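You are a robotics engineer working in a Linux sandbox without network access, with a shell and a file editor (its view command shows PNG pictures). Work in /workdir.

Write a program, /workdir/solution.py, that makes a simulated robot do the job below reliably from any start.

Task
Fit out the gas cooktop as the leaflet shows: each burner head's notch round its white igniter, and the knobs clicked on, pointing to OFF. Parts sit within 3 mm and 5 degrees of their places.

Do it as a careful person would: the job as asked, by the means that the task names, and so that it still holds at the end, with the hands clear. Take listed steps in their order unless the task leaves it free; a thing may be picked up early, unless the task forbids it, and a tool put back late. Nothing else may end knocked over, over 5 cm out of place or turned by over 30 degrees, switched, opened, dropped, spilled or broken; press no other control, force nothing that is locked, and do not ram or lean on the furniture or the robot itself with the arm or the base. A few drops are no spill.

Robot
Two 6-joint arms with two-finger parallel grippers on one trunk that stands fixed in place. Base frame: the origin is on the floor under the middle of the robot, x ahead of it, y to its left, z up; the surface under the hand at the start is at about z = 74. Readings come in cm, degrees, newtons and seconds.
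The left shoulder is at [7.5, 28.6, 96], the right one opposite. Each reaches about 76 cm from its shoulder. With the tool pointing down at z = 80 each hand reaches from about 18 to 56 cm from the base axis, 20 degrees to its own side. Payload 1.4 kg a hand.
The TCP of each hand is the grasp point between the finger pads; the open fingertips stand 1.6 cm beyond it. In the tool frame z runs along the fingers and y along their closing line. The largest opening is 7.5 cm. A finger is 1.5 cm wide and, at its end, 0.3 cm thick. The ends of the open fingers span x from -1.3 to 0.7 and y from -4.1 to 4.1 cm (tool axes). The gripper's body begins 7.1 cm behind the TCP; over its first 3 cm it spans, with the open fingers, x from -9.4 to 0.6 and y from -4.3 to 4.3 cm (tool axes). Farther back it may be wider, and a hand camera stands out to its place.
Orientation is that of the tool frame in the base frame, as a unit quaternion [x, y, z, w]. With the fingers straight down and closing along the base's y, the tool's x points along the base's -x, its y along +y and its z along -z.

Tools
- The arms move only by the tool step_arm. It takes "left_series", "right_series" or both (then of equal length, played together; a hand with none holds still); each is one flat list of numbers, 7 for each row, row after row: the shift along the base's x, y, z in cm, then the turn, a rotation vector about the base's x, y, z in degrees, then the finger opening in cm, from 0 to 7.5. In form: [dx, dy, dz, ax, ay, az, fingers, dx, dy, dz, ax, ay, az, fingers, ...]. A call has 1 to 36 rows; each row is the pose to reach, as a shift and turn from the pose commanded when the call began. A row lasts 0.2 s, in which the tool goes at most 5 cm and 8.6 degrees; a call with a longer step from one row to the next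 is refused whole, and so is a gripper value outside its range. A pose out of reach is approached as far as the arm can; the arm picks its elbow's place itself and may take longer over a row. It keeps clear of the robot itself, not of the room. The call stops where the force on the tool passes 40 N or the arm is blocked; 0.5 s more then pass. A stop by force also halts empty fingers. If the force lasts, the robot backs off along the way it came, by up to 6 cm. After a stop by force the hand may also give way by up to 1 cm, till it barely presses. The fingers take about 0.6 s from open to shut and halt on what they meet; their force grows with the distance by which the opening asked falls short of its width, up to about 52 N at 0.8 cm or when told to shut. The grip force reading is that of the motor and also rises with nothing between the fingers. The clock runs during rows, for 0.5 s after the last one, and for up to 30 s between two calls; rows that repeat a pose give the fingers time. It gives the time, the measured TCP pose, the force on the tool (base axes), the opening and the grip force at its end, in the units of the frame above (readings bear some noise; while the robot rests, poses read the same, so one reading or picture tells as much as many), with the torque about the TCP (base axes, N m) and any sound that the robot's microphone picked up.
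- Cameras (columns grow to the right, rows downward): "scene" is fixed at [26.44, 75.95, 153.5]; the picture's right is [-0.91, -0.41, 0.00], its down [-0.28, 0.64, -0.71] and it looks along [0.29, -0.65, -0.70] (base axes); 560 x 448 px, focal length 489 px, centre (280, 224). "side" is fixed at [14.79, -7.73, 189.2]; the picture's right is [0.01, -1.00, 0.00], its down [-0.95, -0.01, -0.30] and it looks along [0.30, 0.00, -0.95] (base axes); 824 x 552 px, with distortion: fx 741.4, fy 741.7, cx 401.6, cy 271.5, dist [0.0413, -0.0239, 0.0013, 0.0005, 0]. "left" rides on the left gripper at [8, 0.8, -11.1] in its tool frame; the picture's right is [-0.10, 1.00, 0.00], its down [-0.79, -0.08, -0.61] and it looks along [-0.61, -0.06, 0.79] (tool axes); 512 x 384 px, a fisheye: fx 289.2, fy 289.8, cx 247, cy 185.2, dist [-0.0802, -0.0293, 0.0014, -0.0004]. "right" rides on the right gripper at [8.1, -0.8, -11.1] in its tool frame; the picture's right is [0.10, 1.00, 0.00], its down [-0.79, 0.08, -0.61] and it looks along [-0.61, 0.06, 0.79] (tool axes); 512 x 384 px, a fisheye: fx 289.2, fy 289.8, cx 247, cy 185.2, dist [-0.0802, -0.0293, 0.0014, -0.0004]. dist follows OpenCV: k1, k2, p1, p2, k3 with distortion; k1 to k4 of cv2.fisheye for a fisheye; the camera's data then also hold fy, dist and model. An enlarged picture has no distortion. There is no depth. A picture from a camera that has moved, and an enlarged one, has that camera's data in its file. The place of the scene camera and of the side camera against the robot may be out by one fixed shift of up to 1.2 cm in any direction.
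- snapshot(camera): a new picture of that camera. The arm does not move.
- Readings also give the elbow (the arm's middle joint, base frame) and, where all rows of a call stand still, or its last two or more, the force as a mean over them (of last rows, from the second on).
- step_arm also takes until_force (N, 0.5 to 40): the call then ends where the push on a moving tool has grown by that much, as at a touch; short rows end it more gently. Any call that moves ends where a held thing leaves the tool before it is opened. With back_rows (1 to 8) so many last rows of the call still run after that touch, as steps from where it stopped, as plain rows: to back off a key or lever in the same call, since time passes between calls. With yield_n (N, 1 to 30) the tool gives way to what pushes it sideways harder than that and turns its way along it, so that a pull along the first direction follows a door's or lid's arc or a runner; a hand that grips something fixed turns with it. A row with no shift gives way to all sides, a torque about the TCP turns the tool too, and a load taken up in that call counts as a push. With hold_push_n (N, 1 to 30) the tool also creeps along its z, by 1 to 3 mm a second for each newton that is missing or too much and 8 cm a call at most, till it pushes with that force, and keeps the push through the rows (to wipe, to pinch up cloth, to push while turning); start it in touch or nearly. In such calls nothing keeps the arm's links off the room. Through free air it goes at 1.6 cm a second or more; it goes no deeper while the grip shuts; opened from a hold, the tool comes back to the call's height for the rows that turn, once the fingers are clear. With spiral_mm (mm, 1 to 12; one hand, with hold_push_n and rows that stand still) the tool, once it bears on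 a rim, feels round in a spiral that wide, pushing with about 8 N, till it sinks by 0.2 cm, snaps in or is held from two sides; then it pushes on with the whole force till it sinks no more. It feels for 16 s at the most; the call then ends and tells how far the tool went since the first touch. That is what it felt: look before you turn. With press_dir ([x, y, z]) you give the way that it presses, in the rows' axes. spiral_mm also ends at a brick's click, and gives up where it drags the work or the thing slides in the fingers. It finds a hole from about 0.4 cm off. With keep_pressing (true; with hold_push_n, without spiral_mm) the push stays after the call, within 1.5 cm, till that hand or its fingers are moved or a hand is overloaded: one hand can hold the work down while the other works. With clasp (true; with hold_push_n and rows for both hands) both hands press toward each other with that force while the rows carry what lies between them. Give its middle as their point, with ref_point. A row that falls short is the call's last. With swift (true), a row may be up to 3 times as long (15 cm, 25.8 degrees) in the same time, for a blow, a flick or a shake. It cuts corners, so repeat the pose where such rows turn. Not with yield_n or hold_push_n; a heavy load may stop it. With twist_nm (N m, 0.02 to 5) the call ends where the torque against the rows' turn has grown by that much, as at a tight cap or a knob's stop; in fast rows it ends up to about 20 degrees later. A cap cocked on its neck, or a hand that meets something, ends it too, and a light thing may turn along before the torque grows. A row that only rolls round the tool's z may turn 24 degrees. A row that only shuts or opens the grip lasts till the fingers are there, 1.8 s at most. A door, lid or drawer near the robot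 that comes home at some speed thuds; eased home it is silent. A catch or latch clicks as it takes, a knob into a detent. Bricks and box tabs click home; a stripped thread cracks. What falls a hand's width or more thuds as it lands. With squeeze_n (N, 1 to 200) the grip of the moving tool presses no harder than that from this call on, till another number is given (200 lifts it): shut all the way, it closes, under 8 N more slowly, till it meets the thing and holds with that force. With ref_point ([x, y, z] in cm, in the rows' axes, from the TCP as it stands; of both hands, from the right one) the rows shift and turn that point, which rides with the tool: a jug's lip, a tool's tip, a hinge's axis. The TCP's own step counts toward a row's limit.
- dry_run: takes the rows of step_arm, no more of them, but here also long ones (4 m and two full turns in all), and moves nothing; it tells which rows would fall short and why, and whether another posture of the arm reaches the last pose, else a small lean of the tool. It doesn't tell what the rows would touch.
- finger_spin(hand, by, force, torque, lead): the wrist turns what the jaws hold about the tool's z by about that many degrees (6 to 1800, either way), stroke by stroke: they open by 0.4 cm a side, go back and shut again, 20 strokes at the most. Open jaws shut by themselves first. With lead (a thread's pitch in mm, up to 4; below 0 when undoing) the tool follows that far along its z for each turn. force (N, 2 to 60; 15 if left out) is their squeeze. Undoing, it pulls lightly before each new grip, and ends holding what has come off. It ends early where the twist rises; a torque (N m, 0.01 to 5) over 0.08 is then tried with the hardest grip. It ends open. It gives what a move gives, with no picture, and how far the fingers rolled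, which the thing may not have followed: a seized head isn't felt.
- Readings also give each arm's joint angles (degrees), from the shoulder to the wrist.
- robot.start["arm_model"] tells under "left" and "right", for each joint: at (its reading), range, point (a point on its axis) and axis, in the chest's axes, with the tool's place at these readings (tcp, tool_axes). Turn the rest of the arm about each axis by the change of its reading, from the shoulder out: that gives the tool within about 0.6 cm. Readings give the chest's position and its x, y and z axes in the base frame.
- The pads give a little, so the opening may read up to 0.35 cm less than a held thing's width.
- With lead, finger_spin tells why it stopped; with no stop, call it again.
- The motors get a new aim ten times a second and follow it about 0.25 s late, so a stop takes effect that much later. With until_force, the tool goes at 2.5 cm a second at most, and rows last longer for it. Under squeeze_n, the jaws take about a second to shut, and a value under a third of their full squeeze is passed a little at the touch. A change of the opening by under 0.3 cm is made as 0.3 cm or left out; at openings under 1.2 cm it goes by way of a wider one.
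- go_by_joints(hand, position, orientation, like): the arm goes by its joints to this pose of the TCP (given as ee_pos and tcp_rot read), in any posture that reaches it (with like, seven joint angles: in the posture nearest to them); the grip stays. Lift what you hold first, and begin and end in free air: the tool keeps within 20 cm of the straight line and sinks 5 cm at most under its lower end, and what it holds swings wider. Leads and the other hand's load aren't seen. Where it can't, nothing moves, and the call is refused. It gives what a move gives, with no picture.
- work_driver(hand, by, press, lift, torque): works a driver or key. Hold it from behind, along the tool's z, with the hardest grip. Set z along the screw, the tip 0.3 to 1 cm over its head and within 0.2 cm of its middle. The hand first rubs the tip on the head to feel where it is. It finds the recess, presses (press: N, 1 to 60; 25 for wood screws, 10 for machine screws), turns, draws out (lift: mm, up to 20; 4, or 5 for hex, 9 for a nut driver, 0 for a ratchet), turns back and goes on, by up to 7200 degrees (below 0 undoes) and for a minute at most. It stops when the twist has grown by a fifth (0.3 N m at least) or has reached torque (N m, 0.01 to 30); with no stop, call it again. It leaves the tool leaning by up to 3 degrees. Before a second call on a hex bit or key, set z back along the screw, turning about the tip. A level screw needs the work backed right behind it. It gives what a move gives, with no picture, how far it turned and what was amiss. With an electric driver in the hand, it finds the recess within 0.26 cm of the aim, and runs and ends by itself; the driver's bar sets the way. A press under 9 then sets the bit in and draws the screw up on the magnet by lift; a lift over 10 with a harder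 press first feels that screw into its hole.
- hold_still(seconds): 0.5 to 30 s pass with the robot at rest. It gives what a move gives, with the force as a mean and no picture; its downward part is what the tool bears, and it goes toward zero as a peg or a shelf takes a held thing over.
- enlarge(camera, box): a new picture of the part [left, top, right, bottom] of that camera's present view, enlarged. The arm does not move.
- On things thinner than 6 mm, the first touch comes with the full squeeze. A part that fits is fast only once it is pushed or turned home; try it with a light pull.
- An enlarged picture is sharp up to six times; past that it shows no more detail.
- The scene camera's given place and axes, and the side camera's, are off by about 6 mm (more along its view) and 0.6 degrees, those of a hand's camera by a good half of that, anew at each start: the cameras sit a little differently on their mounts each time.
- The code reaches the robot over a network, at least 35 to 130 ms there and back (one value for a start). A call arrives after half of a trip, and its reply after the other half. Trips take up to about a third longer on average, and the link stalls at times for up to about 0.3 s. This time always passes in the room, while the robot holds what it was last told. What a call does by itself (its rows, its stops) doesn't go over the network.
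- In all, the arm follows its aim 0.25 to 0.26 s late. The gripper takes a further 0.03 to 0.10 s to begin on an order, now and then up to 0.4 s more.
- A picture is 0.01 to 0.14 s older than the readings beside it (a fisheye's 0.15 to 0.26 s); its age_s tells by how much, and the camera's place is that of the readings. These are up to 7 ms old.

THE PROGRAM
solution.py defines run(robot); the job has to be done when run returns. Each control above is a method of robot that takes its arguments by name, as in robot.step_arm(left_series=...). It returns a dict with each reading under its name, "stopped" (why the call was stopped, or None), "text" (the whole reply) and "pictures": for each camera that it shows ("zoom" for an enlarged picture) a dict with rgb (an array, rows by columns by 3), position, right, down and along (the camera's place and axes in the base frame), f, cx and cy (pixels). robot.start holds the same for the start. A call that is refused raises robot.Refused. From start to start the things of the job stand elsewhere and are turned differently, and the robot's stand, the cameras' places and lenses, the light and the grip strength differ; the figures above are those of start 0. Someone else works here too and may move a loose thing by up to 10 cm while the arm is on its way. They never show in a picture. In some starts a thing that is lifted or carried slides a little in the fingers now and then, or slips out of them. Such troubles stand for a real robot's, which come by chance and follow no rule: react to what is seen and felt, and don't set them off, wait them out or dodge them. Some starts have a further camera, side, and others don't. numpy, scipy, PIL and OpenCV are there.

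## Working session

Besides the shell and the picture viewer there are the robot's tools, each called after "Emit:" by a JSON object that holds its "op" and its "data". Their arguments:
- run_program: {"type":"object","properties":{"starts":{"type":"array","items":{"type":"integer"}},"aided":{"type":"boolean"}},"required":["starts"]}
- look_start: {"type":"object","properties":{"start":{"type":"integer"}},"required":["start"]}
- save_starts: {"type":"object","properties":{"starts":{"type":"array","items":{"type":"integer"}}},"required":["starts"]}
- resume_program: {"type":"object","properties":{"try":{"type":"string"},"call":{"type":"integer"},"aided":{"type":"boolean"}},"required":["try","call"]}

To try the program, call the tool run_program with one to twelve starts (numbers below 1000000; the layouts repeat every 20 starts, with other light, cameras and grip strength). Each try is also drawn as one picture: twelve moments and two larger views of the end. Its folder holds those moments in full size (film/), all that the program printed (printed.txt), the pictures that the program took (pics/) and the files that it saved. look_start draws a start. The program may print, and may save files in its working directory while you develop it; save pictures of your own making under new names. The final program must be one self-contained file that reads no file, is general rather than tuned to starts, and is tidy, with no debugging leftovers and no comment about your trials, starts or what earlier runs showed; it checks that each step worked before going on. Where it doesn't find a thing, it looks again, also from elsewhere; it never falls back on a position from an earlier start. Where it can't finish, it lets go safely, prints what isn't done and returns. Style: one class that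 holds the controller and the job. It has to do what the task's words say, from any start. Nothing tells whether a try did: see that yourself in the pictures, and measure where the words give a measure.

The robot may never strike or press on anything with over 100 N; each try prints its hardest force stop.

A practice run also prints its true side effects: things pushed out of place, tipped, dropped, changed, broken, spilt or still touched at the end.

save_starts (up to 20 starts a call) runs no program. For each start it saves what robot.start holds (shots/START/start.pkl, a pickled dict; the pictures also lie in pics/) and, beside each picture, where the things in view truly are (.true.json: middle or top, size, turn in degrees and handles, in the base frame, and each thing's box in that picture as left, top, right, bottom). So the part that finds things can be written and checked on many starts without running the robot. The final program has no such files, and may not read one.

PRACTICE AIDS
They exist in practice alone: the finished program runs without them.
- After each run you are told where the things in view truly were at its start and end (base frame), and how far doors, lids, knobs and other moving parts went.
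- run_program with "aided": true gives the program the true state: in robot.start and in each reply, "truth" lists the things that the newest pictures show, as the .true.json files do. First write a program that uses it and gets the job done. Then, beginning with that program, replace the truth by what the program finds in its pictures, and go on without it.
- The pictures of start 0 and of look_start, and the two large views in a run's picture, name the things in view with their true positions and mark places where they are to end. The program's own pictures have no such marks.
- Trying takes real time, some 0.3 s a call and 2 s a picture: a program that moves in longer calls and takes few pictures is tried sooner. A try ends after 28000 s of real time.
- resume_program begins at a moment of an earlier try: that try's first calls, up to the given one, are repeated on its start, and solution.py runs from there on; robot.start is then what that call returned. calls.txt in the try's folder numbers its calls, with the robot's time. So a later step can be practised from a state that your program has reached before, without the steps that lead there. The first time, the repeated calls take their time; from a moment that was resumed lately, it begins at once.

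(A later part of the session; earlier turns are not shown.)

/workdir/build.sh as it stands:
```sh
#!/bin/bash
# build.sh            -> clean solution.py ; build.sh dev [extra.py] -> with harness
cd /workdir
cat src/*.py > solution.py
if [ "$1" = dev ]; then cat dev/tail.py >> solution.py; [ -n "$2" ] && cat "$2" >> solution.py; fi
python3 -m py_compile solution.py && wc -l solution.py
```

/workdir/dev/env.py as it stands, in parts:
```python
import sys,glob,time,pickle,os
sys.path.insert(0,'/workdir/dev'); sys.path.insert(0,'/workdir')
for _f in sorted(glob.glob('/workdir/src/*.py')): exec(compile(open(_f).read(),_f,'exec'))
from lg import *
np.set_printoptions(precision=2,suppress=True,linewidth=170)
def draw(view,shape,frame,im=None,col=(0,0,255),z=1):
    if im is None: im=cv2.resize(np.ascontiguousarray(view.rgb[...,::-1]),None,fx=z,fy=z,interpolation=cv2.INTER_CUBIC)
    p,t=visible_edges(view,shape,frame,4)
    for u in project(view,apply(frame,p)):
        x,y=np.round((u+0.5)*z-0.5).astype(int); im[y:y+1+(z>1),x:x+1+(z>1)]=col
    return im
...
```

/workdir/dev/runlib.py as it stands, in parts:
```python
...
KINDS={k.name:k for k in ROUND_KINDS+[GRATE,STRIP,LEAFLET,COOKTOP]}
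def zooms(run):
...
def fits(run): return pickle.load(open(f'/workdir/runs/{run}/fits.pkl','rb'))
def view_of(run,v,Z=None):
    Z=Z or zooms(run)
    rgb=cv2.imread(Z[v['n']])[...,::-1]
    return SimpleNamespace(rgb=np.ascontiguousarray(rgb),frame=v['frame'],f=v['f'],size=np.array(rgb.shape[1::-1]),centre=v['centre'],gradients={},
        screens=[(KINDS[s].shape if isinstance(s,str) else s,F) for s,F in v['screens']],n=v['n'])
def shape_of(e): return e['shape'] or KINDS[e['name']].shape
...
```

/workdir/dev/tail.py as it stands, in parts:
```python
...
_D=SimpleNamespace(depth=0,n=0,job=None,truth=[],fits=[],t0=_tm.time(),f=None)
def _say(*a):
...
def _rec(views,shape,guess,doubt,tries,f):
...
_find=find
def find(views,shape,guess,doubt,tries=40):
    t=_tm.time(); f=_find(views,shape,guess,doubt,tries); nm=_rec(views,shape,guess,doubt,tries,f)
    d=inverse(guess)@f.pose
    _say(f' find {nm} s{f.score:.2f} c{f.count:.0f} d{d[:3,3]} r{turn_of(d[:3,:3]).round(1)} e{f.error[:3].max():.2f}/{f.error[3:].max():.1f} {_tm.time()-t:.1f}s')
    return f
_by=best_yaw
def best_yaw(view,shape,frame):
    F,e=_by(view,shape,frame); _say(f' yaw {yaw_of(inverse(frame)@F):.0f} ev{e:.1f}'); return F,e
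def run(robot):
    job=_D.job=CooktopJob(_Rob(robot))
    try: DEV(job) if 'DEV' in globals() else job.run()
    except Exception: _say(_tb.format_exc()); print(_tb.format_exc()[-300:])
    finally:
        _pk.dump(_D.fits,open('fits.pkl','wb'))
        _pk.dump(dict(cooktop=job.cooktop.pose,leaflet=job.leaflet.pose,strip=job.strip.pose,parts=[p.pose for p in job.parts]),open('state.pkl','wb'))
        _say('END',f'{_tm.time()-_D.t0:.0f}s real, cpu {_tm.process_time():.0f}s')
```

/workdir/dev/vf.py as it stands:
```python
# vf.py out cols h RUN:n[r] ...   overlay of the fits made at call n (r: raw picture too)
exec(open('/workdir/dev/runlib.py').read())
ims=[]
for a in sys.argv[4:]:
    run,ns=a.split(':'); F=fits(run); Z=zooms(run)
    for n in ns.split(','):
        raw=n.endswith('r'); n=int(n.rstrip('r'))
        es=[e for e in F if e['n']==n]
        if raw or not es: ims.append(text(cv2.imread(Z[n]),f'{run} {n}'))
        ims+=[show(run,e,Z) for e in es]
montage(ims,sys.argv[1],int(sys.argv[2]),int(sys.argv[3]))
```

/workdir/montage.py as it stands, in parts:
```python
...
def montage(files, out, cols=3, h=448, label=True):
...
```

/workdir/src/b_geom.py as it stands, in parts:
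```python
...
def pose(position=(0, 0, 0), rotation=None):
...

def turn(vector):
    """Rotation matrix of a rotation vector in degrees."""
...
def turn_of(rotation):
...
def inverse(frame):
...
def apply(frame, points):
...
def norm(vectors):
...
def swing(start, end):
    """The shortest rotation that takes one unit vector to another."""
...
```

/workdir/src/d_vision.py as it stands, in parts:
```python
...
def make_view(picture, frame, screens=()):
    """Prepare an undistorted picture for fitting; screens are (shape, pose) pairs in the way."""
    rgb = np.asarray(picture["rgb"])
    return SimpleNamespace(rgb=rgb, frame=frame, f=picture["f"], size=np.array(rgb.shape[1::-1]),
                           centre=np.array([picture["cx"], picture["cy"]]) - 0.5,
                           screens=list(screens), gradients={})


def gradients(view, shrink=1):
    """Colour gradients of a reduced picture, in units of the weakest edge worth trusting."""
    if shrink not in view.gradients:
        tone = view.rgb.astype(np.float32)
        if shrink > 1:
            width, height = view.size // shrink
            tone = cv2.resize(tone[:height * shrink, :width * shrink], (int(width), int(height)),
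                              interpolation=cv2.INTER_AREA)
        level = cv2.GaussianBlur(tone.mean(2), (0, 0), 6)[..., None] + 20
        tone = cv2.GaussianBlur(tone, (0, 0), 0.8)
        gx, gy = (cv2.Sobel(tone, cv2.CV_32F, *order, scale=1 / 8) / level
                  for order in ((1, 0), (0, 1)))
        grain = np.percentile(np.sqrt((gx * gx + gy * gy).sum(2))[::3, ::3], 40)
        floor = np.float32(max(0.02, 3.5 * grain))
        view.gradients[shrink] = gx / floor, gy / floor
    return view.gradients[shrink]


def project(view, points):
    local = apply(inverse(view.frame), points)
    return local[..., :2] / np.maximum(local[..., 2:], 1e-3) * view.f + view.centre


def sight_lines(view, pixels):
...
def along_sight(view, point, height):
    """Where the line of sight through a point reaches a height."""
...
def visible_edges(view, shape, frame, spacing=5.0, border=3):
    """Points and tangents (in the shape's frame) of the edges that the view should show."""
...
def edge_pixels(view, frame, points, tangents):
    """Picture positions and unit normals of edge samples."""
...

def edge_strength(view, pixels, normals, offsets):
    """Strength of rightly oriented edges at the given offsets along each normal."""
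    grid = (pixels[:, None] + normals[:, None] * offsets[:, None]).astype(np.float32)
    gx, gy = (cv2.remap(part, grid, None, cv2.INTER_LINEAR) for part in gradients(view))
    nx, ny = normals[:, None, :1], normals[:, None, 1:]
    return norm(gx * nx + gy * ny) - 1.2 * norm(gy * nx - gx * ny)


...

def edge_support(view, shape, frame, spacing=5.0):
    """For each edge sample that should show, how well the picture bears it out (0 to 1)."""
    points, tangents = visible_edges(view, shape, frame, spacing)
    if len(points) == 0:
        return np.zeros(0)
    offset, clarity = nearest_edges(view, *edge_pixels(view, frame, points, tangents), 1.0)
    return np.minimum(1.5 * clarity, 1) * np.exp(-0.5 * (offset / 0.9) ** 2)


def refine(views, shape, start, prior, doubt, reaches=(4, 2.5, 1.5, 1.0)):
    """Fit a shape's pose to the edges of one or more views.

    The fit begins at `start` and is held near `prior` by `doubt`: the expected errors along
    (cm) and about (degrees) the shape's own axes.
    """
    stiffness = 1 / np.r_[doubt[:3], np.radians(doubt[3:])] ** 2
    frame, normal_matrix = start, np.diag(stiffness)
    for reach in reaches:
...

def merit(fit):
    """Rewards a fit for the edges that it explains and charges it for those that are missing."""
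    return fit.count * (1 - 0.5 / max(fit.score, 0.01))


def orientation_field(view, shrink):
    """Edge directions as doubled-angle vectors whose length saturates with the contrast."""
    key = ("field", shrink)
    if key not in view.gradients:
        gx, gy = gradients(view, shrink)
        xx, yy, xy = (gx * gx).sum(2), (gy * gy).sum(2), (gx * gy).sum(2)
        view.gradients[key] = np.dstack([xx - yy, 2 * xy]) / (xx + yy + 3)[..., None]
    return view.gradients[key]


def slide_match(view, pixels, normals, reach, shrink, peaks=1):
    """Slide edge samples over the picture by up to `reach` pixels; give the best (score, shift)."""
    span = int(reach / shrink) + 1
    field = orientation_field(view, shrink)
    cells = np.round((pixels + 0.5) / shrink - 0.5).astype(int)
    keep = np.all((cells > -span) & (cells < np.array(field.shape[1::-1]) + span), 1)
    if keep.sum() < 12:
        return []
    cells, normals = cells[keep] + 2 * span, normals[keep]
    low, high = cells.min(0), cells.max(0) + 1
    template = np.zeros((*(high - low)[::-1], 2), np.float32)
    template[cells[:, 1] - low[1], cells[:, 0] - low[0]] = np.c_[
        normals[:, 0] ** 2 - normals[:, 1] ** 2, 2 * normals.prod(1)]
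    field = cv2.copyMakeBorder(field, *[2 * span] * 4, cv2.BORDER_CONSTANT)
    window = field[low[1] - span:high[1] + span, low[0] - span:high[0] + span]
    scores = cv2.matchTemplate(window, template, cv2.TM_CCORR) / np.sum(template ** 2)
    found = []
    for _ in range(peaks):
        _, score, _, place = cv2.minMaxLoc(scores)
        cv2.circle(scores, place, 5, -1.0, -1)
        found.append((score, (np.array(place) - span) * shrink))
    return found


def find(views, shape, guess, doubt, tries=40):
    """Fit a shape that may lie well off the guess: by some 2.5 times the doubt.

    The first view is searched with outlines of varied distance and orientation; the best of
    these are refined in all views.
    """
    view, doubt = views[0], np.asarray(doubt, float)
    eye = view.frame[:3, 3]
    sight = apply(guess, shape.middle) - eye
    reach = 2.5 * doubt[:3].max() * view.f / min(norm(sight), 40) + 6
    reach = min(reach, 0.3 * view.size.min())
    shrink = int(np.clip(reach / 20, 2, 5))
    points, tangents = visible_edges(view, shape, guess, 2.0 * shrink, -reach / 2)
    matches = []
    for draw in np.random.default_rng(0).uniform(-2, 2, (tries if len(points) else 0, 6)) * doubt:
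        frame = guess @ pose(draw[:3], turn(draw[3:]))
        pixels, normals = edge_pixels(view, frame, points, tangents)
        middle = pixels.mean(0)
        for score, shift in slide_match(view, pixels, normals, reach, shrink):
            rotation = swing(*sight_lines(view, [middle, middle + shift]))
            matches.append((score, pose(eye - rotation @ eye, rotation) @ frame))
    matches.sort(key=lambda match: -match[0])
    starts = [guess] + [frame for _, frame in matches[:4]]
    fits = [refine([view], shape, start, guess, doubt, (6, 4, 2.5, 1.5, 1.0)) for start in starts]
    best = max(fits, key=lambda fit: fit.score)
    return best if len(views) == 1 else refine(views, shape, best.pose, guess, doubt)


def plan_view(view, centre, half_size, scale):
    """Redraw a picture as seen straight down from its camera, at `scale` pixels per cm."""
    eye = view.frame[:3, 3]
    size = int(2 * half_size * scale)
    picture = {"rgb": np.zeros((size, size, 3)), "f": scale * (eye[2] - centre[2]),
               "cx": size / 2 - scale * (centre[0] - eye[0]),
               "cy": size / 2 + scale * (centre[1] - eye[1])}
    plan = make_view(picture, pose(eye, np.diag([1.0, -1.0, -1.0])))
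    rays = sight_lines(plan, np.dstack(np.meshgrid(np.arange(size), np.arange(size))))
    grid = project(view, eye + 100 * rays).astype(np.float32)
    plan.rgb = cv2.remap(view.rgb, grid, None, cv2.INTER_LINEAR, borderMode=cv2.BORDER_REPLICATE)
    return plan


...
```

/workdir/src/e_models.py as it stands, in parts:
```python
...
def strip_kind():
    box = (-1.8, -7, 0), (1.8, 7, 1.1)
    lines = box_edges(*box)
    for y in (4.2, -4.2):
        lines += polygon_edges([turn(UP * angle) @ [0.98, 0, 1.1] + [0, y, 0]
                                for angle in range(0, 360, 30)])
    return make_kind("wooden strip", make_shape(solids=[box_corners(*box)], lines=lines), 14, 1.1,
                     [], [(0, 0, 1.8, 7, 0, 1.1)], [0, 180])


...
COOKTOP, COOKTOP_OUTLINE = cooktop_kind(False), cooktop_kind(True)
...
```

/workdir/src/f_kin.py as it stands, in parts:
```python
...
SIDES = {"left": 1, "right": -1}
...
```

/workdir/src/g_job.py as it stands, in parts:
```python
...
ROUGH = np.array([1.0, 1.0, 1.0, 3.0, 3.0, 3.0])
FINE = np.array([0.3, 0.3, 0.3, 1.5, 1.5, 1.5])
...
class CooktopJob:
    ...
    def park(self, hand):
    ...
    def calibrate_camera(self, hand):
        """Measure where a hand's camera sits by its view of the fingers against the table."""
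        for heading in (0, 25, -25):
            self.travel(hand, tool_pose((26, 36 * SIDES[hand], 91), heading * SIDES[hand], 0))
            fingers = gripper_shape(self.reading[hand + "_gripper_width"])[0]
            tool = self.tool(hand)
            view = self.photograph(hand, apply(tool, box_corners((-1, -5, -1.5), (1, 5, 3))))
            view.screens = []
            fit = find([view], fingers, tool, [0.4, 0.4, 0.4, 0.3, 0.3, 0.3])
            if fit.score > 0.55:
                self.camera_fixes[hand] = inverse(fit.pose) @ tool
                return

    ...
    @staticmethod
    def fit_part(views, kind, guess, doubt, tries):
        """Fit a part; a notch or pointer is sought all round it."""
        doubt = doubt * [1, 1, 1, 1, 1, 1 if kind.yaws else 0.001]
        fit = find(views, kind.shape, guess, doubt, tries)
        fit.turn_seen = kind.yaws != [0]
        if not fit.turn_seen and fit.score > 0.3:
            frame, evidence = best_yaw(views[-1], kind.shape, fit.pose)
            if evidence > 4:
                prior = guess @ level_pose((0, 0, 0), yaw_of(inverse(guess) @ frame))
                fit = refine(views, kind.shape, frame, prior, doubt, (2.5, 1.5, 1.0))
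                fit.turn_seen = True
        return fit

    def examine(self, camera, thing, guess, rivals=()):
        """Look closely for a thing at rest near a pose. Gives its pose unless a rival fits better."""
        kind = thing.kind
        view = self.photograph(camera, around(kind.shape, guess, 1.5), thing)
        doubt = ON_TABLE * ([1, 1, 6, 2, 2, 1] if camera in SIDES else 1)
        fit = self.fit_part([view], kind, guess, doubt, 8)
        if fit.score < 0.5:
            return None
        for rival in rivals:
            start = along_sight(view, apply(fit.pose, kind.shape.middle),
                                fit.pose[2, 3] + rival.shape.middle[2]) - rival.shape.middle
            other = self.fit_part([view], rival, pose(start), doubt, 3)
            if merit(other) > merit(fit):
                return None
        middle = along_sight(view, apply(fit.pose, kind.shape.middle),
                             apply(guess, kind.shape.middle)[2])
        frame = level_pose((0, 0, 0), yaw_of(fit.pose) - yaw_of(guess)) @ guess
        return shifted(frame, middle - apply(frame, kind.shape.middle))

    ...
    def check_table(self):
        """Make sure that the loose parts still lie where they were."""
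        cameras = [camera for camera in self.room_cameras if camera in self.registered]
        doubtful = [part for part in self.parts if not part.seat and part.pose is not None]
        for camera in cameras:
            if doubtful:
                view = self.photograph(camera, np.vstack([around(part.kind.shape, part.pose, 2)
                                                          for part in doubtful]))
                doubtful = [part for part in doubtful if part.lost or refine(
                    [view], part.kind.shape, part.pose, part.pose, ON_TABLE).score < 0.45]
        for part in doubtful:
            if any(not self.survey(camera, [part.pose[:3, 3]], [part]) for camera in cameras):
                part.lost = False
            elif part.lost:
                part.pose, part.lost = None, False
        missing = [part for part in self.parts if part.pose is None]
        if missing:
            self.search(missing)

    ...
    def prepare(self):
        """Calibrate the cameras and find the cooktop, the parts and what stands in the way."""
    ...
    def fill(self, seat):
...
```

View /workdir/tmp/a.png

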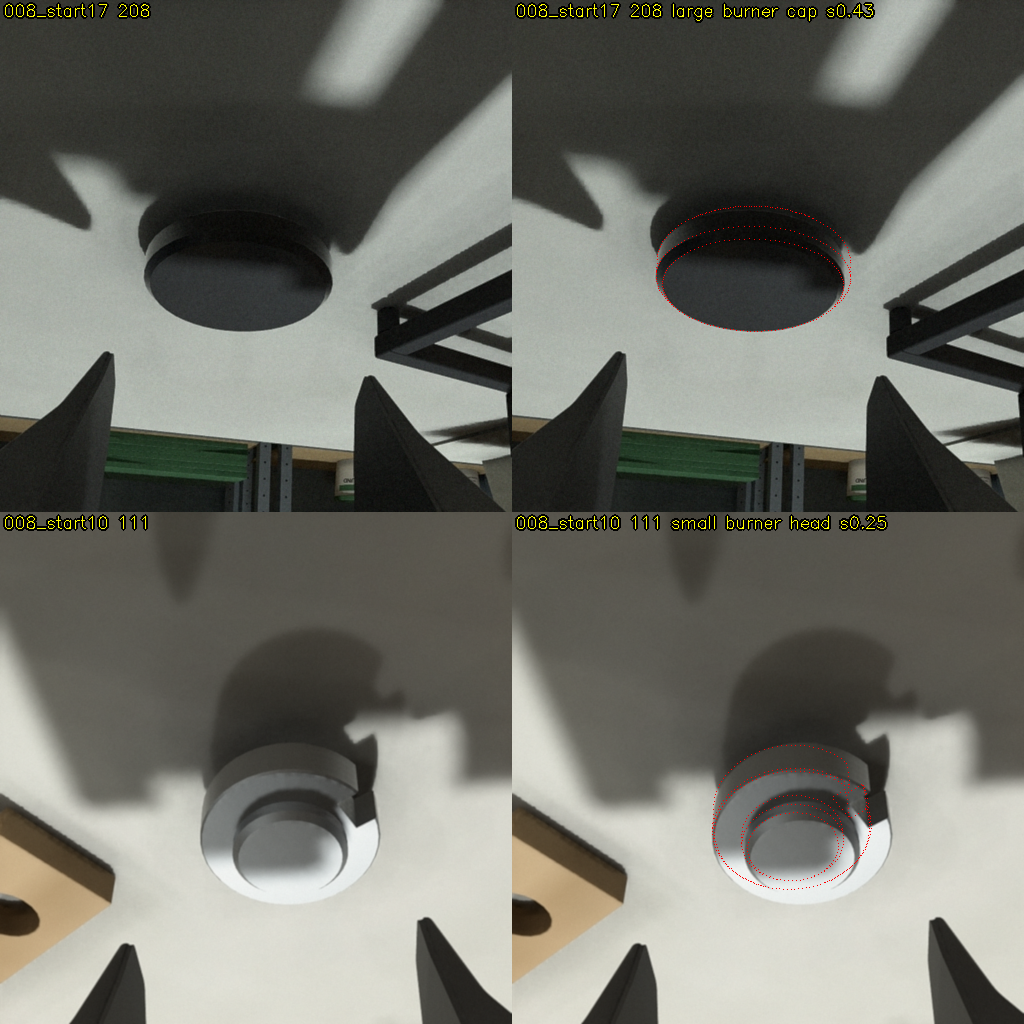

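```bash
cd /workdir; cat > dev/t4.py <<'EOF'
exec(open('/workdir/dev/runlib.py').read())
ims=[]
for run,n in (('008_start17',208),('008_start10',111)):
    e=[e for e in fits(run) if e['n']==n][0]; v=view_of(run,e['views'][0]); shape=shape_of(e); guess=e['guess']; doubt=e['doubt']
    ims.append(draw(v,shape,guess))
    res=[]
    rng=np.random.default_rng(1)
    for tries in (80,300,1000):
        t=time.time(); f=find([v],shape,guess,doubt,tries); d=inverse(guess)@f.pose
        print(tries,f.score,d[:3,3],turn_of(d[:3,:3]),time.time()-t)
    for k in range(40):
        s=f.pose@pose(rng.normal(0,0.5,3),turn(rng.normal(0,2,3)*[1,1,0]))
        g=refine([v],shape,s,guess,doubt,(8,6,4,2.5,1.5,1)); res.append(g)
    res.sort(key=lambda g:-g.score); print([round(g.score,2) for g in res])
    d=inverse(guess)@res[0].pose; print(d[:3,3],turn_of(d[:3,:3]), 'dist',norm(v.frame[:3,3]-guess[:3,3]), v.f)
    ims.append(draw(v,shape,res[0].pose))
montage(ims,'tmp/a.png',2,512)
EOF
python3 dev/t4.py
```

```text
80 0.4282501922691752 [-0.22 -0.23  0.29] [-1.73 -0.71  0.  ] 0.3540689945220947
300 0.4473778919543785 [ 1.02  0.01 -0.16] [-1.32  2.62  0.  ] 0.5073423385620117
1000 0.4296998824482707 [-0.48 -0.36  0.32] [ 0.4  -3.66 -0.  ] 1.2633335590362549
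[np.float64(0.75), np.float64(0.75), np.float64(0.75), np.float64(0.75), np.float64(0.75), np.float64(0.75), np.float64(0.75), np.float64(0.44), np.float64(0.43), np.float64(0.43), np.float64(0.43), np.float64(0.43), np.float64(0.42), np.float64(0.41), np.float64(0.41), np.float64(0.4), np.float64(0.39), np.float64(0.38), np.float64(0.38), np.float64(0.38), np.float64(0.38), np.float64(0.38), np.float64(0.36), np.float64(0.35), np.float64(0.34), np.float64(0.34), np.float64(0.27), np.float64(0.24), np.float64(0.24), np.float64(0.2), np.float64(0.18), np.float64(0.17), np.float64(0.16), np.float64(0.14), np.float64(0.13), np.float64(0.12), np.float64(0.12), np.float64(0.1), np.float64(0.1), np.float64(0.1)]
[ 0.18 -0.2   0.13] [-0.44 -0.41 -0.  ] dist 15.488415711516684 463.6
80 0.24663344220095326 [ 0.51  1.39 -1.75] [-0.12 -0.33  0.29] 0.27126526832580566
300 0.728858552542363 [-0.51  0.37  0.11] [ 0.93  1.43 -0.41] 0.5030310153961182
1000 0.7288560619197274 [-0.51  0.37  0.11] [ 0.93  1.43 -0.41] 1.2679669857025146
[np.float64(0.73), np.float64(0.73), np.float64(0.73), np.float64(0.73), np.float64(0.73), np.float64(0.73), np.float64(0.73), np.float64(0.73), np.float64(0.46), np.float64(0.46), np.float64(0.27), np.float64(0.25), np.float64(0.24), np.float64(0.24), np.float64(0.24), np.float64(0.24), np.float64(0.23), np.float64(0.22), np.float64(0.22), np.float64(0.21), np.float64(0.21), np.float64(0.19), np.float64(0.19), np.float64(0.19), np.float64(0.18), np.float64(0.17), np.float64(0.17), np.float64(0.17), np.float64(0.16), np.float64(0.16), np.float64(0.16), np.float64(0.16), np.float64(0.16), np.float64(0.14), np.float64(0.13), np.float64(0.13), np.float64(0.12), np.float64(0.11), np.float64(0.11), np.float64(0.09)]
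[-0.51  0.37  0.11] [ 0.93  1.43 -0.42] dist 18.514577568668045 669.6
```

View /workdir/tmp/a.png

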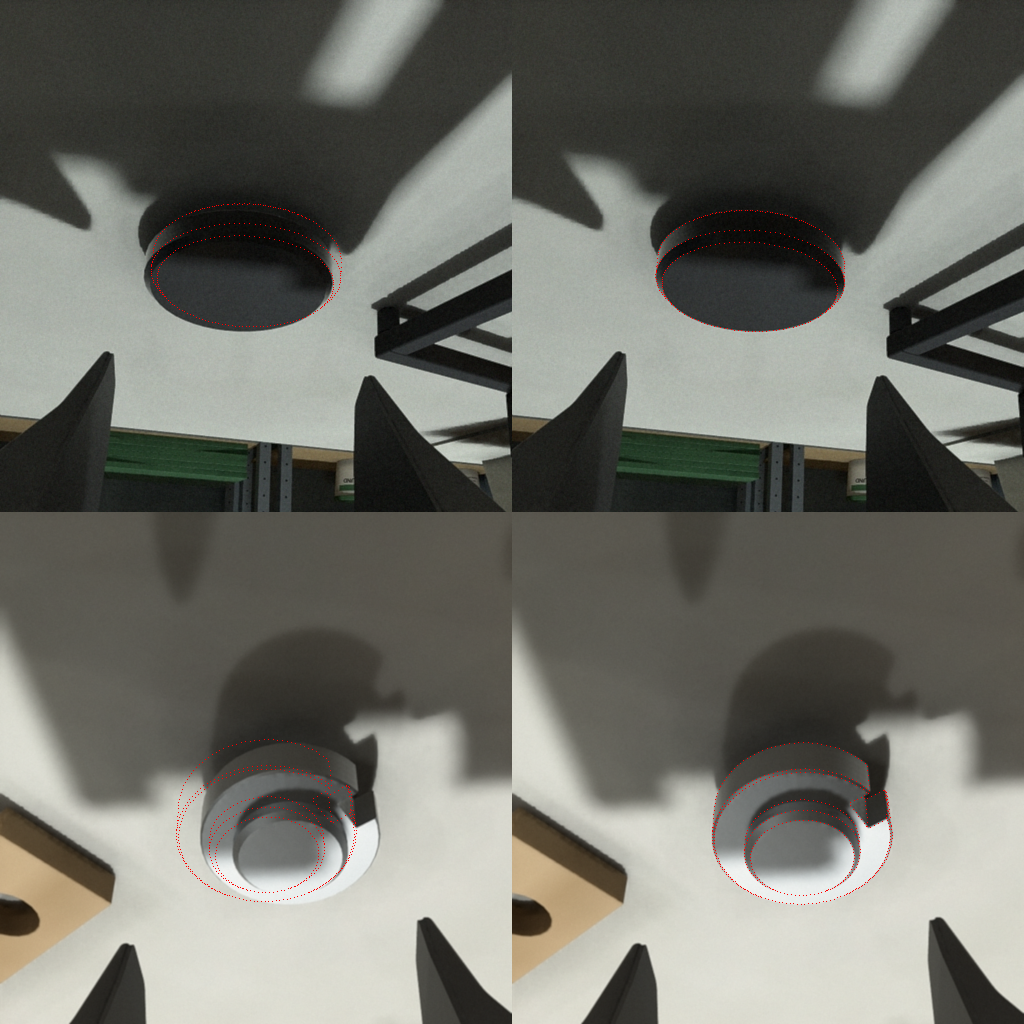

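```bash
cd /workdir; cat > dev/bench.py <<'EOF'
exec(open('/workdir/dev/runlib.py').read())
def cases(runs,maxper=10,names=None):
    out={}
    for run in runs:
        Z=zooms(run)
        for e in fits(run):
            if e['name'] in('fingers','leaflet','wooden strip') or e['fit'].score<0.5: continue
            v=e['views'][0]
            if norm(v['frame'][:3,3]-e['fit'].pose[:3,3])>40: continue
            out.setdefault(e['name'],[]).append((run,e,Z))
    res=[]
    for k,l in out.items():
        if names and k not in names: continue
        n=maxper*(2 if k=='cooktop' else 1)
        res+=[l[i] for i in np.unique(np.linspace(0,len(l)-1,n).astype(int))]
    return res
def bench(fn,C,reps=2,doubt=ROUGH,seed=0,verbose=False):
    rng=np.random.default_rng(seed); stat={}; t=time.time()
    for run,e,Z in C:
        v=view_of(run,e['views'][0],Z); shape=shape_of(e); T=e['fit'].pose; kind=KINDS[e['name']]
        d=doubt*[1,1,1,1,1,1 if kind.yaws or kind is COOKTOP else 0.001]
        for r in range(reps):
            w=rng.normal(0,1,6)*d
            piv=T if kind is not COOKTOP else pose(along_sight(SimpleNamespace(frame=v.frame),v.frame[:3,3]+sight_lines(v,v.size/2),T[2,3]),T[:3,:3])
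            g=piv@pose(w[:3],turn(w[3:]))@inverse(piv)@T
            f=fn([v],shape,g,d)
            ok=f.score>e['fit'].score-0.06
            s=stat.setdefault(e['name'],[0,0]); s[0]+=ok; s[1]+=1
            if verbose and not ok: print('  miss',run,e['n'],e['name'],round(f.score,2),round(e['fit'].score,2),w)
    print({k.replace('burner ',''):f'{a}/{b}' for k,(a,b) in stat.items()},'total',sum(a for a,b in stat.values()),'/',sum(b for a,b in stat.values()),f'{(time.time()-t)/sum(b for a,b in stat.values()):.2f}s each')
def extra():
    out=[]
    for run,n,d,r in (('008_start17',208,(0.18,-0.2,0.13),(-0.44,-0.41,0)),('008_start10',111,(-0.51,0.37,0.11),(0.93,1.43,-0.42))):
        e=[e for e in fits(run) if e['n']==n][0]; v=view_of(run,e['views'][0])
        e['fit']=refine([v],shape_of(e),e['guess']@pose(d,turn(r)),e['guess'],e['doubt']); out+=[(run,e,zooms(run))]*4
    return out
EOF
cat > dev/t5.py <<'EOF'
exec(open('/workdir/dev/bench.py').read())
cv2.setNumThreads(1)
C=cases(['008_start17','008_start10'],8)+extra()
print(len(C))
bench(lambda v,s,g,d:find(v,s,g,d,80),C)
EOF
OMP_NUM_THREADS=1 python3 dev/t5.py
```

```text
56
{'large head': '16/16', 'cooktop': '11/32', 'small head': '19/24', 'large flame ring': '13/16', 'small flame ring': '14/16', 'large cap': '4/8'} total 77 / 112 0.38s each
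```

```bash
cd /workdir; cp src/d_vision.py tmp/d_vision_old.py; python3 - <<'EOF'
import re
p='/workdir/src/d_vision.py'; s=open(p).read()
a=s.index('def gradients(view'); b=s.index('def project(view')
s=s[:a]+'''def gradients(view):
    """Colour gradients, in units of the weakest edge worth trusting."""
    if "gradients" not in view.cache:
        tone = view.rgb.astype(np.float32)
        level = cv2.GaussianBlur(tone.mean(2), (0, 0), 6)[..., None] + 20
        tone = cv2.GaussianBlur(tone, (0, 0), 0.8)
        gx, gy = (cv2.Sobel(tone, cv2.CV_32F, *order, scale=1 / 8) / level
                  for order in ((1, 0), (0, 1)))
        grain = np.percentile(np.sqrt((gx * gx + gy * gy).sum(2))[::3, ::3], 40)
        floor = np.float32(max(0.02, 3.5 * grain))
        view.cache["gradients"] = gx / floor, gy / floor
    return view.cache["gradients"]


'''+s[b:]
s=s.replace("screens=list(screens), gradients={})","screens=list(screens), cache={})")
a=s.index('def edge_strength('); b=s.index('def edge_support(')
s=s[:a]+'''def edge_rates(view, frame, points, normals):
    """How fast edge samples move along their normals as the shape shifts and turns (in rad)."""
    to_camera = inverse(view.frame) @ frame
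    local = apply(to_camera, points)
    slope = np.c_[normals, -np.sum(normals * local[:, :2], 1) / local[:, 2]]
    slope = slope * view.f / local[:, 2:] @ to_camera[:3, :3]
    return np.c_[slope, np.cross(points, slope)]


def edges_along(view, pixels, normals, span):
    """Rightly oriented edges at each pixel within `span` along each normal.

    Gives their exact offsets and how clear they are (0 to 1; 0 where there is none).
    """
    offsets = np.arange(-span - 1, span + 2.0)
    grid = (pixels[:, None] + normals[:, None] * offsets[:, None]).astype(np.float32)
    gx, gy = (cv2.remap(part, grid, None, cv2.INTER_LINEAR) for part in gradients(view))
    nx, ny = normals[:, None, :1], normals[:, None, 1:]
    strength = norm(gx * nx + gy * ny) - 1.2 * norm(gy * nx - gx * ny)
    before, here, after = strength[:, :-2], strength[:, 1:-1], strength[:, 2:]
    clarity = np.where((here >= before) & (here > after) & (here > 0.3), here / (abs(here) + 1), 0)
    bend = np.minimum(before + after - 2 * here, -1e-6)
    return offsets[1:-1] + np.clip(0.5 * (before - after) / bend, -0.5, 0.5), clarity


def nearest_edges(view, pixels, normals, reach):
    """Offset along each normal to the likeliest edge, and how clear that edge is."""
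    offsets, clarity = edges_along(view, pixels, normals, int(np.ceil(2.5 * reach)))
    pick = np.arange(len(pixels)), np.argmax(clarity * np.exp(-0.5 * (offsets / reach) ** 2), 1)
    return offsets[pick], clarity[pick]


'''+s[b:]
a=s.index('def refine('); b=s.index('def merit(')
s=s[:a]+'''def deviation(prior, frame):
    away = inverse(prior) @ frame
    return np.r_[away[:3, 3], np.radians(turn_of(away[:3, :3]))]


def stiffness_of(doubt):
    return 1 / np.r_[doubt[:3], np.radians(doubt[3:])] ** 2


def stepped(frame, step):
    return frame @ pose(step[:3], turn(np.degrees(step[3:])))


def refine(view, shape, start, prior, doubt, reaches=(4, 2.5, 1.5, 1.0)):
    """Fit a shape's pose to the nearest edges of a view.

    The fit begins at `start` and is held near `prior` by `doubt`: the expected errors along
    (cm) and about (degrees) the shape's own axes.
    """
    frame, stiffness = start, stiffness_of(doubt)
    for reach in reaches:
        points, tangents = visible_edges(view, shape, frame)
        for _ in range(3 if len(points) else 0):
            pixels, normals = edge_pixels(view, frame, points, tangents)
            offset, clarity = nearest_edges(view, pixels, normals, reach)
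            rates = edge_rates(view, frame, points, normals)
            weight = (clarity / (1 + (offset / (0.6 * reach)) ** 2) / reach) ** 2
            frame = stepped(frame, np.linalg.solve(
                np.diag(stiffness) + rates.T @ (rates * weight[:, None]),
                rates.T @ (weight * offset) - stiffness * deviation(prior, frame)))
    support = edge_support(view, shape, frame)
    return SimpleNamespace(pose=frame, score=support.sum() / max(len(support), 25),
                           count=support.sum())


def settle(view, shape, start, prior, doubt, reach):
    """Search at random, ever more narrowly, among poses that move the edges by some `reach` pixels."""
    points, tangents = visible_edges(view, shape, start, 8.0)
    if len(points) < 8:
        return start
    pixels, normals = edge_pixels(view, start, points, tangents)
    rates, stiffness = edge_rates(view, start, points, normals), stiffness_of(doubt)
    span = int(3 * reach)
    support = np.minimum(1.5 * edges_along(view, pixels, normals, span)[1], 1)
    support = np.pad(support, ((0, 0), (1, 1)))
    rows = np.arange(len(points)) * support.shape[1] + span + 1.5
    random, steps, away = np.random.default_rng(0), np.zeros((1, 6)), deviation(prior, start)
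    for size, keep in zip(reach * np.array([1, 0.6, 0.35, 0.2]), (40, 20, 10, 1)):
        slack = max(size / 3.5, 1)
        near = np.max([np.roll(support, by, 1) * np.exp(-0.5 * (by / slack) ** 2)
                       for by in range(-int(2 * slack), int(2 * slack) + 1)], 0).ravel()
        scatter = np.linalg.inv(4 * rates.T @ rates / len(points) / size ** 2 + np.diag(stiffness))
        draws = random.normal(size=(1500, 6)) @ np.linalg.cholesky(scatter).T
        steps = np.vstack([steps, draws + steps[random.integers(len(steps), size=len(draws))]])
        scores = near[(np.clip(steps @ rates.T, -span - 1, span + 1) + rows).astype(int)].mean(1)
        steps = steps[np.argsort(0.002 * (away + steps) ** 2 @ stiffness - scores)[:keep]]
    return stepped(start, steps[0])


'''+s[b:]
a=s.index('def orientation_field('); b=s.index('def slide_match(')
s=s[:a]+'''def orientation_field(view, shrink):
    """Edge directions in a reduced picture, as doubled-angle vectors; clear edges all count alike."""
    if "edges" not in view.cache:
        gx, gy = gradients(view)
        xx, yy, xy = (gx * gx).sum(2), (gy * gy).sum(2), (gx * gy).sum(2)
        angle, strength = np.arctan2(2 * xy, xx - yy) / 2, np.sqrt(xx + yy)
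        across = np.dstack([np.cos(angle), np.sin(angle)])
        grid = np.dstack(np.meshgrid(*map(np.arange, view.size))).astype(np.float32)
        flanks = [cv2.remap(strength, grid + side * across, None, cv2.INTER_LINEAR) for side in (1, -1)]
        crest = strength >= np.maximum(*flanks)
        view.cache["edges"] = np.dstack([xx - yy, 2 * xy]) * (crest / (xx + yy + 1.5))[..., None]
    if shrink not in view.cache:
        field = cv2.GaussianBlur(view.cache["edges"], (0, 0), 0.8 * shrink) * 2.5 * shrink
        field = field[shrink // 2::shrink, shrink // 2::shrink]
        view.cache[shrink] = field / np.maximum(norm(field), 1)[..., None]
    return view.cache[shrink]


'''+s[b:]
s=s.replace("cells = np.round((pixels + 0.5) / shrink - 0.5).astype(int)","cells = np.round((pixels - shrink // 2) / shrink).astype(int)")
a=s.index('def find('); b=s.index('def plan_view(')
s=s[:a]+'''def find(view, shape, guess, doubt, tries=40):
    """Fit a shape that may lie well off the guess: by some 2.5 times the doubt.

    Outlines of varied distance and orientation are slid over the view, and the best are followed up.
    """
    doubt, eye = np.asarray(doubt, float), view.frame[:3, 3]
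    sight = apply(guess, shape.middle) - eye
    reach = 2.5 * doubt[:3].max() * view.f / min(norm(sight), 40) + 6
    reach = min(reach, 0.3 * view.size.min())
    shrink = int(np.clip(reach / 20, 2, 5))
    points, tangents = visible_edges(view, shape, guess, 2.0 * shrink, -reach / 2)
    draws = np.random.default_rng(0).normal(size=(tries if len(points) else 0, 6)) * doubt
    matches = []
    for draw in draws * np.linspace(0, 1, len(draws))[:, None] ** 0.3 * 1.3:
        frame = guess @ pose(draw[:3], turn(draw[3:]))
        pixels, normals = edge_pixels(view, frame, points, tangents)
        middle = pixels.mean(0)
        for score, shift in slide_match(view, pixels, normals, reach, shrink):
            rotation = swing(*sight_lines(view, [middle, middle + shift]))
            matches.append((score, pose(eye - rotation @ eye, rotation) @ frame))
    matches.sort(key=lambda match: -match[0])
    fits = []
    for start in [frame for _, frame in matches[:8]] + [guess]:
        start = settle(view, shape, start, guess, doubt, 3 * shrink)
        fits.append(refine(view, shape, start, guess, doubt))
        fits.sort(key=lambda fit: -fit.score)
        if len(fits) > 1 and fits[1].score > max(0.6, fits[0].score - 0.01):
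            return fits[0]
    start = settle(view, shape, fits[0].pose, guess, doubt, 4 * shrink)
    return max(fits[0], refine(view, shape, start, guess, doubt), key=lambda fit: fit.score)


'''+s[b:]
open(p,'w').write(s)
p='/workdir/dev/runlib.py'; s=open(p).read(); s=s.replace('gradients={}','cache={}'); open(p,'w').write(s)
p='/workdir/dev/bench.py'; s=open(p).read(); s=s.replace('fn([v],','fn(v,').replace('refine([v]','refine(v'); open(p,'w').write(s)
EOF
OMP_NUM_THREADS=1 python3 dev/t5.py
```

```text
56
{'large head': '15/16', 'cooktop': '31/32', 'small head': '24/24', 'large flame ring': '16/16', 'small flame ring': '16/16', 'large cap': '8/8'} total 110 / 112 0.49s each
```

```bash
cd /workdir; cat > dev/t5.py <<'EOF'
exec(open('/workdir/dev/bench.py').read())
cv2.setNumThreads(1)
C=cases(['008_start17','008_start10','007_start17'],12)+extra()
print(len(C))
if sys.argv[1]=='a':
    bench(lambda v,s,g,d:find(v,s,g,d,80),C,verbose=True,seed=1)
    bench(lambda v,s,g,d:find(v,s,g,d,10),C,doubt=FINE,verbose=True,seed=2,reps=1)
else:
    bench(lambda v,s,g,d:find(v,s,g,d,200),C,verbose=True,seed=1)
EOF
OMP_NUM_THREADS=1 python3 dev/t5.py a > tmp/o1 & OMP_NUM_THREADS=1 python3 dev/t5.py b > tmp/o2; wait; cat tmp/o1 tmp/o2
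```

```text
79
  miss 008_start10 95 large burner head 0.75 0.82 [-0.81  0.75  0.25  2.69 -1.04 -4.45]
  miss 008_start17 196 cooktop 0.68 0.75 [ 0.45 -0.23 -0.86  1.86 -5.28 -3.09]
  miss 007_start17 240 large flame ring 0.31 0.81 [-3.55 -2.   -0.53  0.86 -1.74 -0.  ]
  miss 008_start17 208 large burner cap 0.5 0.75 [ 1.56 -0.39  3.75 -0.11 -1.2   0.  ]
  miss 008_start17 208 large burner cap 0.45 0.75 [ 2.11  0.19  0.05 -6.5   2.17 -0.  ]
{'large head': '23/24', 'cooktop': '47/48', 'small head': '32/32', 'large flame ring': '23/24', 'small flame ring': '22/22', 'large cap': '6/8'} total 153 / 158 0.67s each
{'large head': '12/12', 'cooktop': '24/24', 'small head': '16/16', 'large flame ring': '12/12', 'small flame ring': '11/11', 'large cap': '4/4'} total 79 / 79 0.49s each
79
  miss 007_start17 240 large flame ring 0.28 0.81 [-3.55 -2.   -0.53  0.86 -1.74 -0.  ]
  miss 007_start17 250 large flame ring 0.27 0.89 [-0.57  0.13 -1.15  0.78  0.01  0.  ]
  miss 008_start17 201 small flame ring 0.3 0.81 [-1.24  1.29 -0.11  2.25  1.78  0.  ]
  miss 008_start17 208 large burner cap 0.49 0.75 [ 1.56 -0.39  3.75 -0.11 -1.2   0.  ]
  miss 008_start17 208 large burner cap 0.45 0.75 [ 2.11  0.19  0.05 -6.5   2.17 -0.  ]
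{'large head': '24/24', 'cooktop': '48/48', 'small head': '32/32', 'large flame ring': '22/24', 'small flame ring': '21/22', 'large cap': '6/8'} total 153 / 158 0.96s each
```

```bash
cd /workdir; python3 - <<'EOF'
p='/workdir/src/d_vision.py'; s=open(p).read()
a=s.index('    matches.sort(key=lambda match: -match[0])'); b=s.index('def plan_view(')
s=s[:a]+'''    starts, outlines = [], []
    for _, frame in sorted(matches, key=lambda match: -match[0]):
        outline = project(view, apply(frame, points))
        if len(starts) < 7 and all(norm(outline - other).mean() > 2 * shrink for other in outlines):
            starts.append(frame)
            outlines.append(outline)
    fits = []
    for start in starts[:2] + [guess] + starts[2:]:
        start = settle(view, shape, start, guess, doubt, 3 * shrink)
        fits.append(refine(view, shape, start, guess, doubt))
        fits.sort(key=lambda fit: -fit.score)
        if len(fits) > 1 and fits[1].score > max(0.6, fits[0].score - 0.01):
            return fits[0]
    start = settle(view, shape, fits[0].pose, guess, doubt, 4 * shrink)
    return max(fits[0], refine(view, shape, start, guess, doubt), key=lambda fit: fit.score)


'''+s[b:]
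s=s.replace("reach = min(reach, 0.3 * view.size.min())","reach = min(reach, 0.35 * view.size.min())")
open(p,'w').write(s)
EOF
OMP_NUM_THREADS=1 python3 dev/t5.py a > tmp/o1 & OMP_NUM_THREADS=1 python3 dev/t5.py b > tmp/o2; wait; cat tmp/o1 tmp/o2
```

```text
79
  miss 008_start10 95 large burner head 0.75 0.82 [-0.81  0.75  0.25  2.69 -1.04 -4.45]
  miss 008_start17 196 cooktop 0.68 0.75 [ 0.45 -0.23 -0.86  1.86 -5.28 -3.09]
  miss 007_start17 240 large flame ring 0.25 0.81 [-3.55 -2.   -0.53  0.86 -1.74 -0.  ]
  miss 008_start17 208 large burner cap 0.5 0.75 [ 1.56 -0.39  3.75 -0.11 -1.2   0.  ]
  miss 008_start17 208 large burner cap 0.45 0.75 [ 2.11  0.19  0.05 -6.5   2.17 -0.  ]
{'large head': '23/24', 'cooktop': '47/48', 'small head': '32/32', 'large flame ring': '23/24', 'small flame ring': '22/22', 'large cap': '6/8'} total 153 / 158 0.57s each
{'large head': '12/12', 'cooktop': '24/24', 'small head': '16/16', 'large flame ring': '12/12', 'small flame ring': '11/11', 'large cap': '4/4'} total 79 / 79 0.31s each
79
  miss 008_start17 149 large flame ring 0.24 0.81 [-0.02 -0.31 -1.41 -1.54  6.54 -0.  ]
  miss 007_start17 240 large flame ring 0.28 0.81 [-3.55 -2.   -0.53  0.86 -1.74 -0.  ]
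  miss 008_start17 201 small flame ring 0.3 0.81 [-1.24  1.29 -0.11  2.25  1.78  0.  ]
  miss 008_start17 208 large burner cap 0.45 0.75 [ 2.11  0.19  0.05 -6.5   2.17 -0.  ]
{'large head': '24/24', 'cooktop': '48/48', 'small head': '32/32', 'large flame ring': '22/24', 'small flame ring': '21/22', 'large cap': '7/8'} total 154 / 158 0.81s each
```

```bash
cd /workdir; python3 dev/vf.py tmp/a.png 3 400 008_start17:149,201 007_start17:240,250
```

```text
(no output)
```

View /workdir/tmp/a.png

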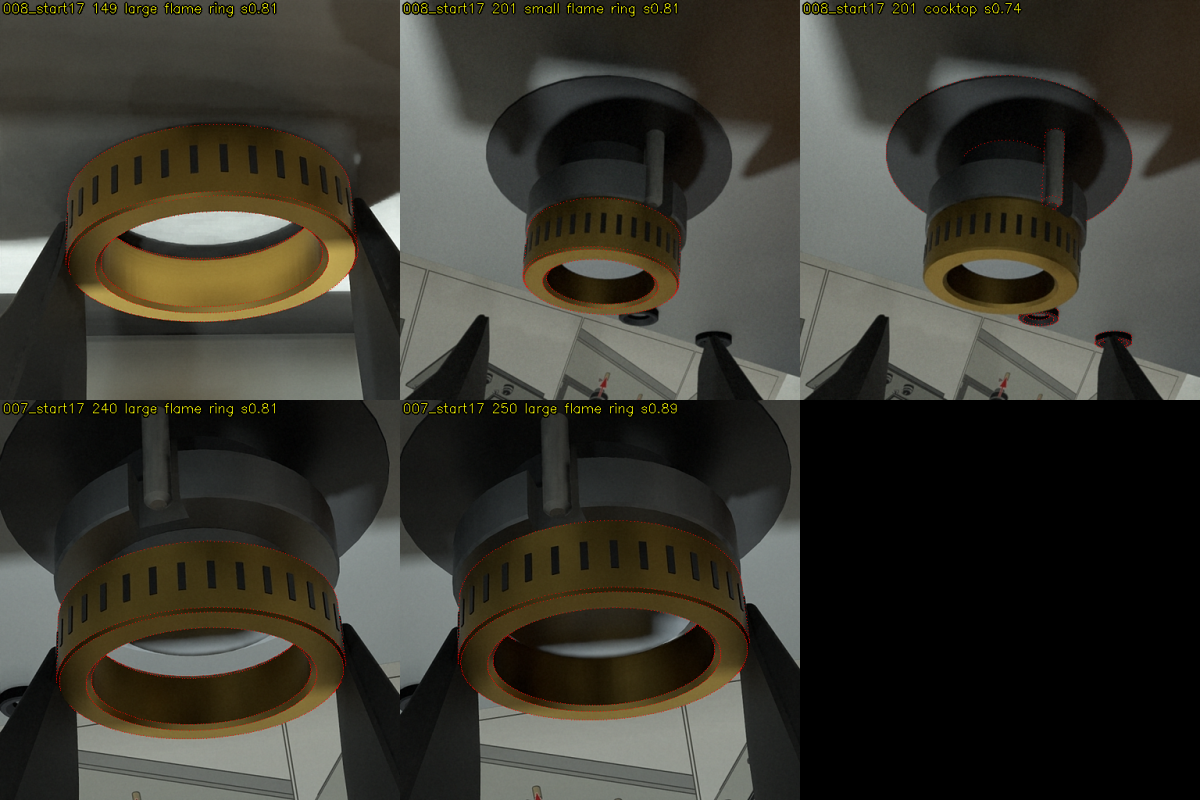

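```bash
cd /workdir; python3 - <<'EOF'
p='/workdir/src/d_vision.py'; s=open(p).read()
s=s.replace("scores = cv2.matchTemplate(window, template, cv2.TM_CCORR) / np.sum(template ** 2)","scores = cv2.matchTemplate(window, template, cv2.TM_CCORR) * keep.mean() / np.sum(template ** 2)")
open(p,'w').write(s)
p='/workdir/src/g_job.py'; s=open(p).read()
s=s.replace("find([view],","find(view,").replace("self.fit_part([view],","self.fit_part(view,").replace("def fit_part(views,","def fit_part(view,")
s=s.replace("find(views,","find(view,").replace("best_yaw(views[-1],","best_yaw(view,").replace("refine(views,","refine(view,").replace("[view], part.kind.shape, part.pose, part.pose","view, part.kind.shape, part.pose, part.pose")
open(p,'w').write(s)
p='/workdir/dev/tail.py'; s=open(p).read()
s=s.replace("def find(views,shape,guess,doubt,tries=40):","def find(view,shape,guess,doubt,tries=40):").replace("f=_find(views,shape,guess,doubt,tries); nm=_rec(views,","f=_find(view,shape,guess,doubt,tries); nm=_rec([view],").replace(" e{f.error[:3].max():.2f}/{f.error[3:].max():.1f}","")
s=s.replace("    job=_D.job=","    import os; _say(os.getcwd())\n    job=_D.job=")
open(p,'w').write(s)
EOF
grep -n "\[view\]\|views" src/*.py
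cat > dev/x1.py <<'EOF'
def DEV(job):
    job.prepare()
    for i in (8,6,7,9):
        job.fill(job.seats[i])
    for hand in SIDES: job.park(hand)
EOF
./build.sh dev dev/x1.py; cat dev/layouts.py; python3 dev/layouts.py | head -30
```

```text
1660 solution.py
import json,glob
def layout(i):
    out={}
    for cam in ('side','scene','left','right'):
        try: th=json.load(open(f'/workdir/shots/{i}/pics/000_{cam}.true.json'))['things']
        except Exception: continue
        for t in th:
            k=(t['name'],tuple(t['centre']))
            out[k]=t
    return list(out.values())
if __name__=='__main__':
    short={'large burner head':'H','small burner head':'h','large flame ring':'R','small flame ring':'r','large burner cap':'C','small burner cap':'c','burner grate':'G','control knob':'K'}
    for i in range(20):
        L=sorted(layout(i),key=lambda t:'HhRrCcGK'.index(short[t['name']]))
        print(i,' '.join(f"{short[t['name']]}({t['centre'][0]:.0f},{t['centre'][1]:.0f}"+(f",{t['yaw']+90:.0f})" if short[t['name']] in 'HhGK' else ')') for t in L))
0 H(46,25,133) h(41,0,218) R(52,-43) r(40,-15) C(42,-35) c(52,-28) G(78,33,109) G(77,-41,112) K(60,32,30) K(43,42,-82)
1 H(57,25,233) h(47,38,233) R(45,-27) r(62,-48) C(56,-32) c(39,-1) G(80,32,-80) G(78,-42,-9) K(56,37,214) K(66,38,266)
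2 H(35,23,159) h(32,41,170) R(34,6) r(63,-29) C(31,-35) c(30,-16) G(65,35,186) G(78,-32,84) K(69,19,-65) K(35,31,2)
3 H(37,14,124) h(27,48,125) R(38,-27) r(37,-5) C(60,-14) c(49,-17) G(65,57,151) G(60,-32,176) K(42,50,161) K(29,21,144)
4 H(43,28,252) h(31,36,228) R(57,-37) r(55,-20) C(61,-46) c(38,-2) G(74,44,21) G(77,-28,6) K(38,12,207) K(49,47,133)
5 H(53,35,144) h(34,20,72) R(52,-41) r(68,-23) C(44,-36) c(42,-11) G(76,41,219) G(77,-36,105) K(69,26,-3) K(41,24,79)
6 H(42,25,214) h(29,7,181) R(33,-2) r(29,-22) C(48,-27) c(48,-39) G(63,40,103) G(70,-42,55) K(68,24,74) K(52,26,260)
7 H(35,-6,190) h(29,19,-35) R(38,-16) r(34,-28) C(43,-43) c(51,-30) G(70,35,164) G(69,-37,233) K(51,23,-70) K(46,38,161)
8 H(33,33,8) h(52,30,32) R(33,-29) r(43,-42) C(55,-48) c(36,-19) G(76,31,-85) G(77,-49,100) K(58,19,16) K(61,29,237)
9 H(35,0,-36) h(35,24,75) R(28,-12) r(46,-55) C(53,-38) c(40,-44) G(70,32,52) G(75,-50,-65) K(68,-10,-79) K(33,9,-3)
10 H(26,28,167) h(48,47,264) R(31,-3) r(42,-23) C(48,-33) c(42,-42) G(70,37,259) G(63,-32,-14) K(40,23,182) K(38,30,-1)
11 H(36,10,-42) h(50,24,239) R(32,-25) r(32,-13) C(45,-48) c(52,-26) G(74,34,39) G(75,-36,-50) K(36,23,-50) K(54,40,130)
12 H(50,39,173) h(42,26,65) R(35,-9) r(42,-38) C(54,-39) c(59,-24) G(73,38,-5) G(74,-35,186) K(32,-1,221) K(59,43,47)
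13 H(32,13,87) h(48,48,-40) R(29,-5) r(52,-38) C(60,-21) c(37,4) G(68,51,-31) G(79,-28,-71) K(41,41,178) K(28,26,119)
14 H(46,32,59) h(36,10,-41) R(45,-42) r(55,-45) C(50,-32) c(43,-51) G(67,32,136) G(77,-43,42) K(56,16,198) K(35,19,214)
15 H(39,-7,-72) h(36,6,-45) R(33,-33) r(40,-48) C(36,-16) c(58,-38) G(77,26,185) G(75,-46,37) K(59,22,-14) K(46,19,85)
16 H(33,7,58) h(53,22,57) R(53,-44) r(45,-39) C(35,-30) c(61,-54) G(72,31,240) G(73,-41,-88) K(35,18,104) K(45,39,5)
17 H(50,37,-10) h(47,52,64) R(37,3) r(53,-35) C(66,-37) c(32,-22) G(66,41,106) G(62,-22,-12) K(31,10,-42) K(31,32,-81)
18 H(31,26,255) h(50,35,270) R(45,-21) r(38,-3) C(45,-40) c(37,-14) G(69,43,-3) G(79,-31,-89) K(32,9,4) K(40,44,206)
19 H(34,-4,163) h(43,26,44) R(46,-41) r(37,-16) C(30,-28) c(58,-36) G(66,25,90) G(63,-53,110) K(51,40,95) K(31,16,76)
```

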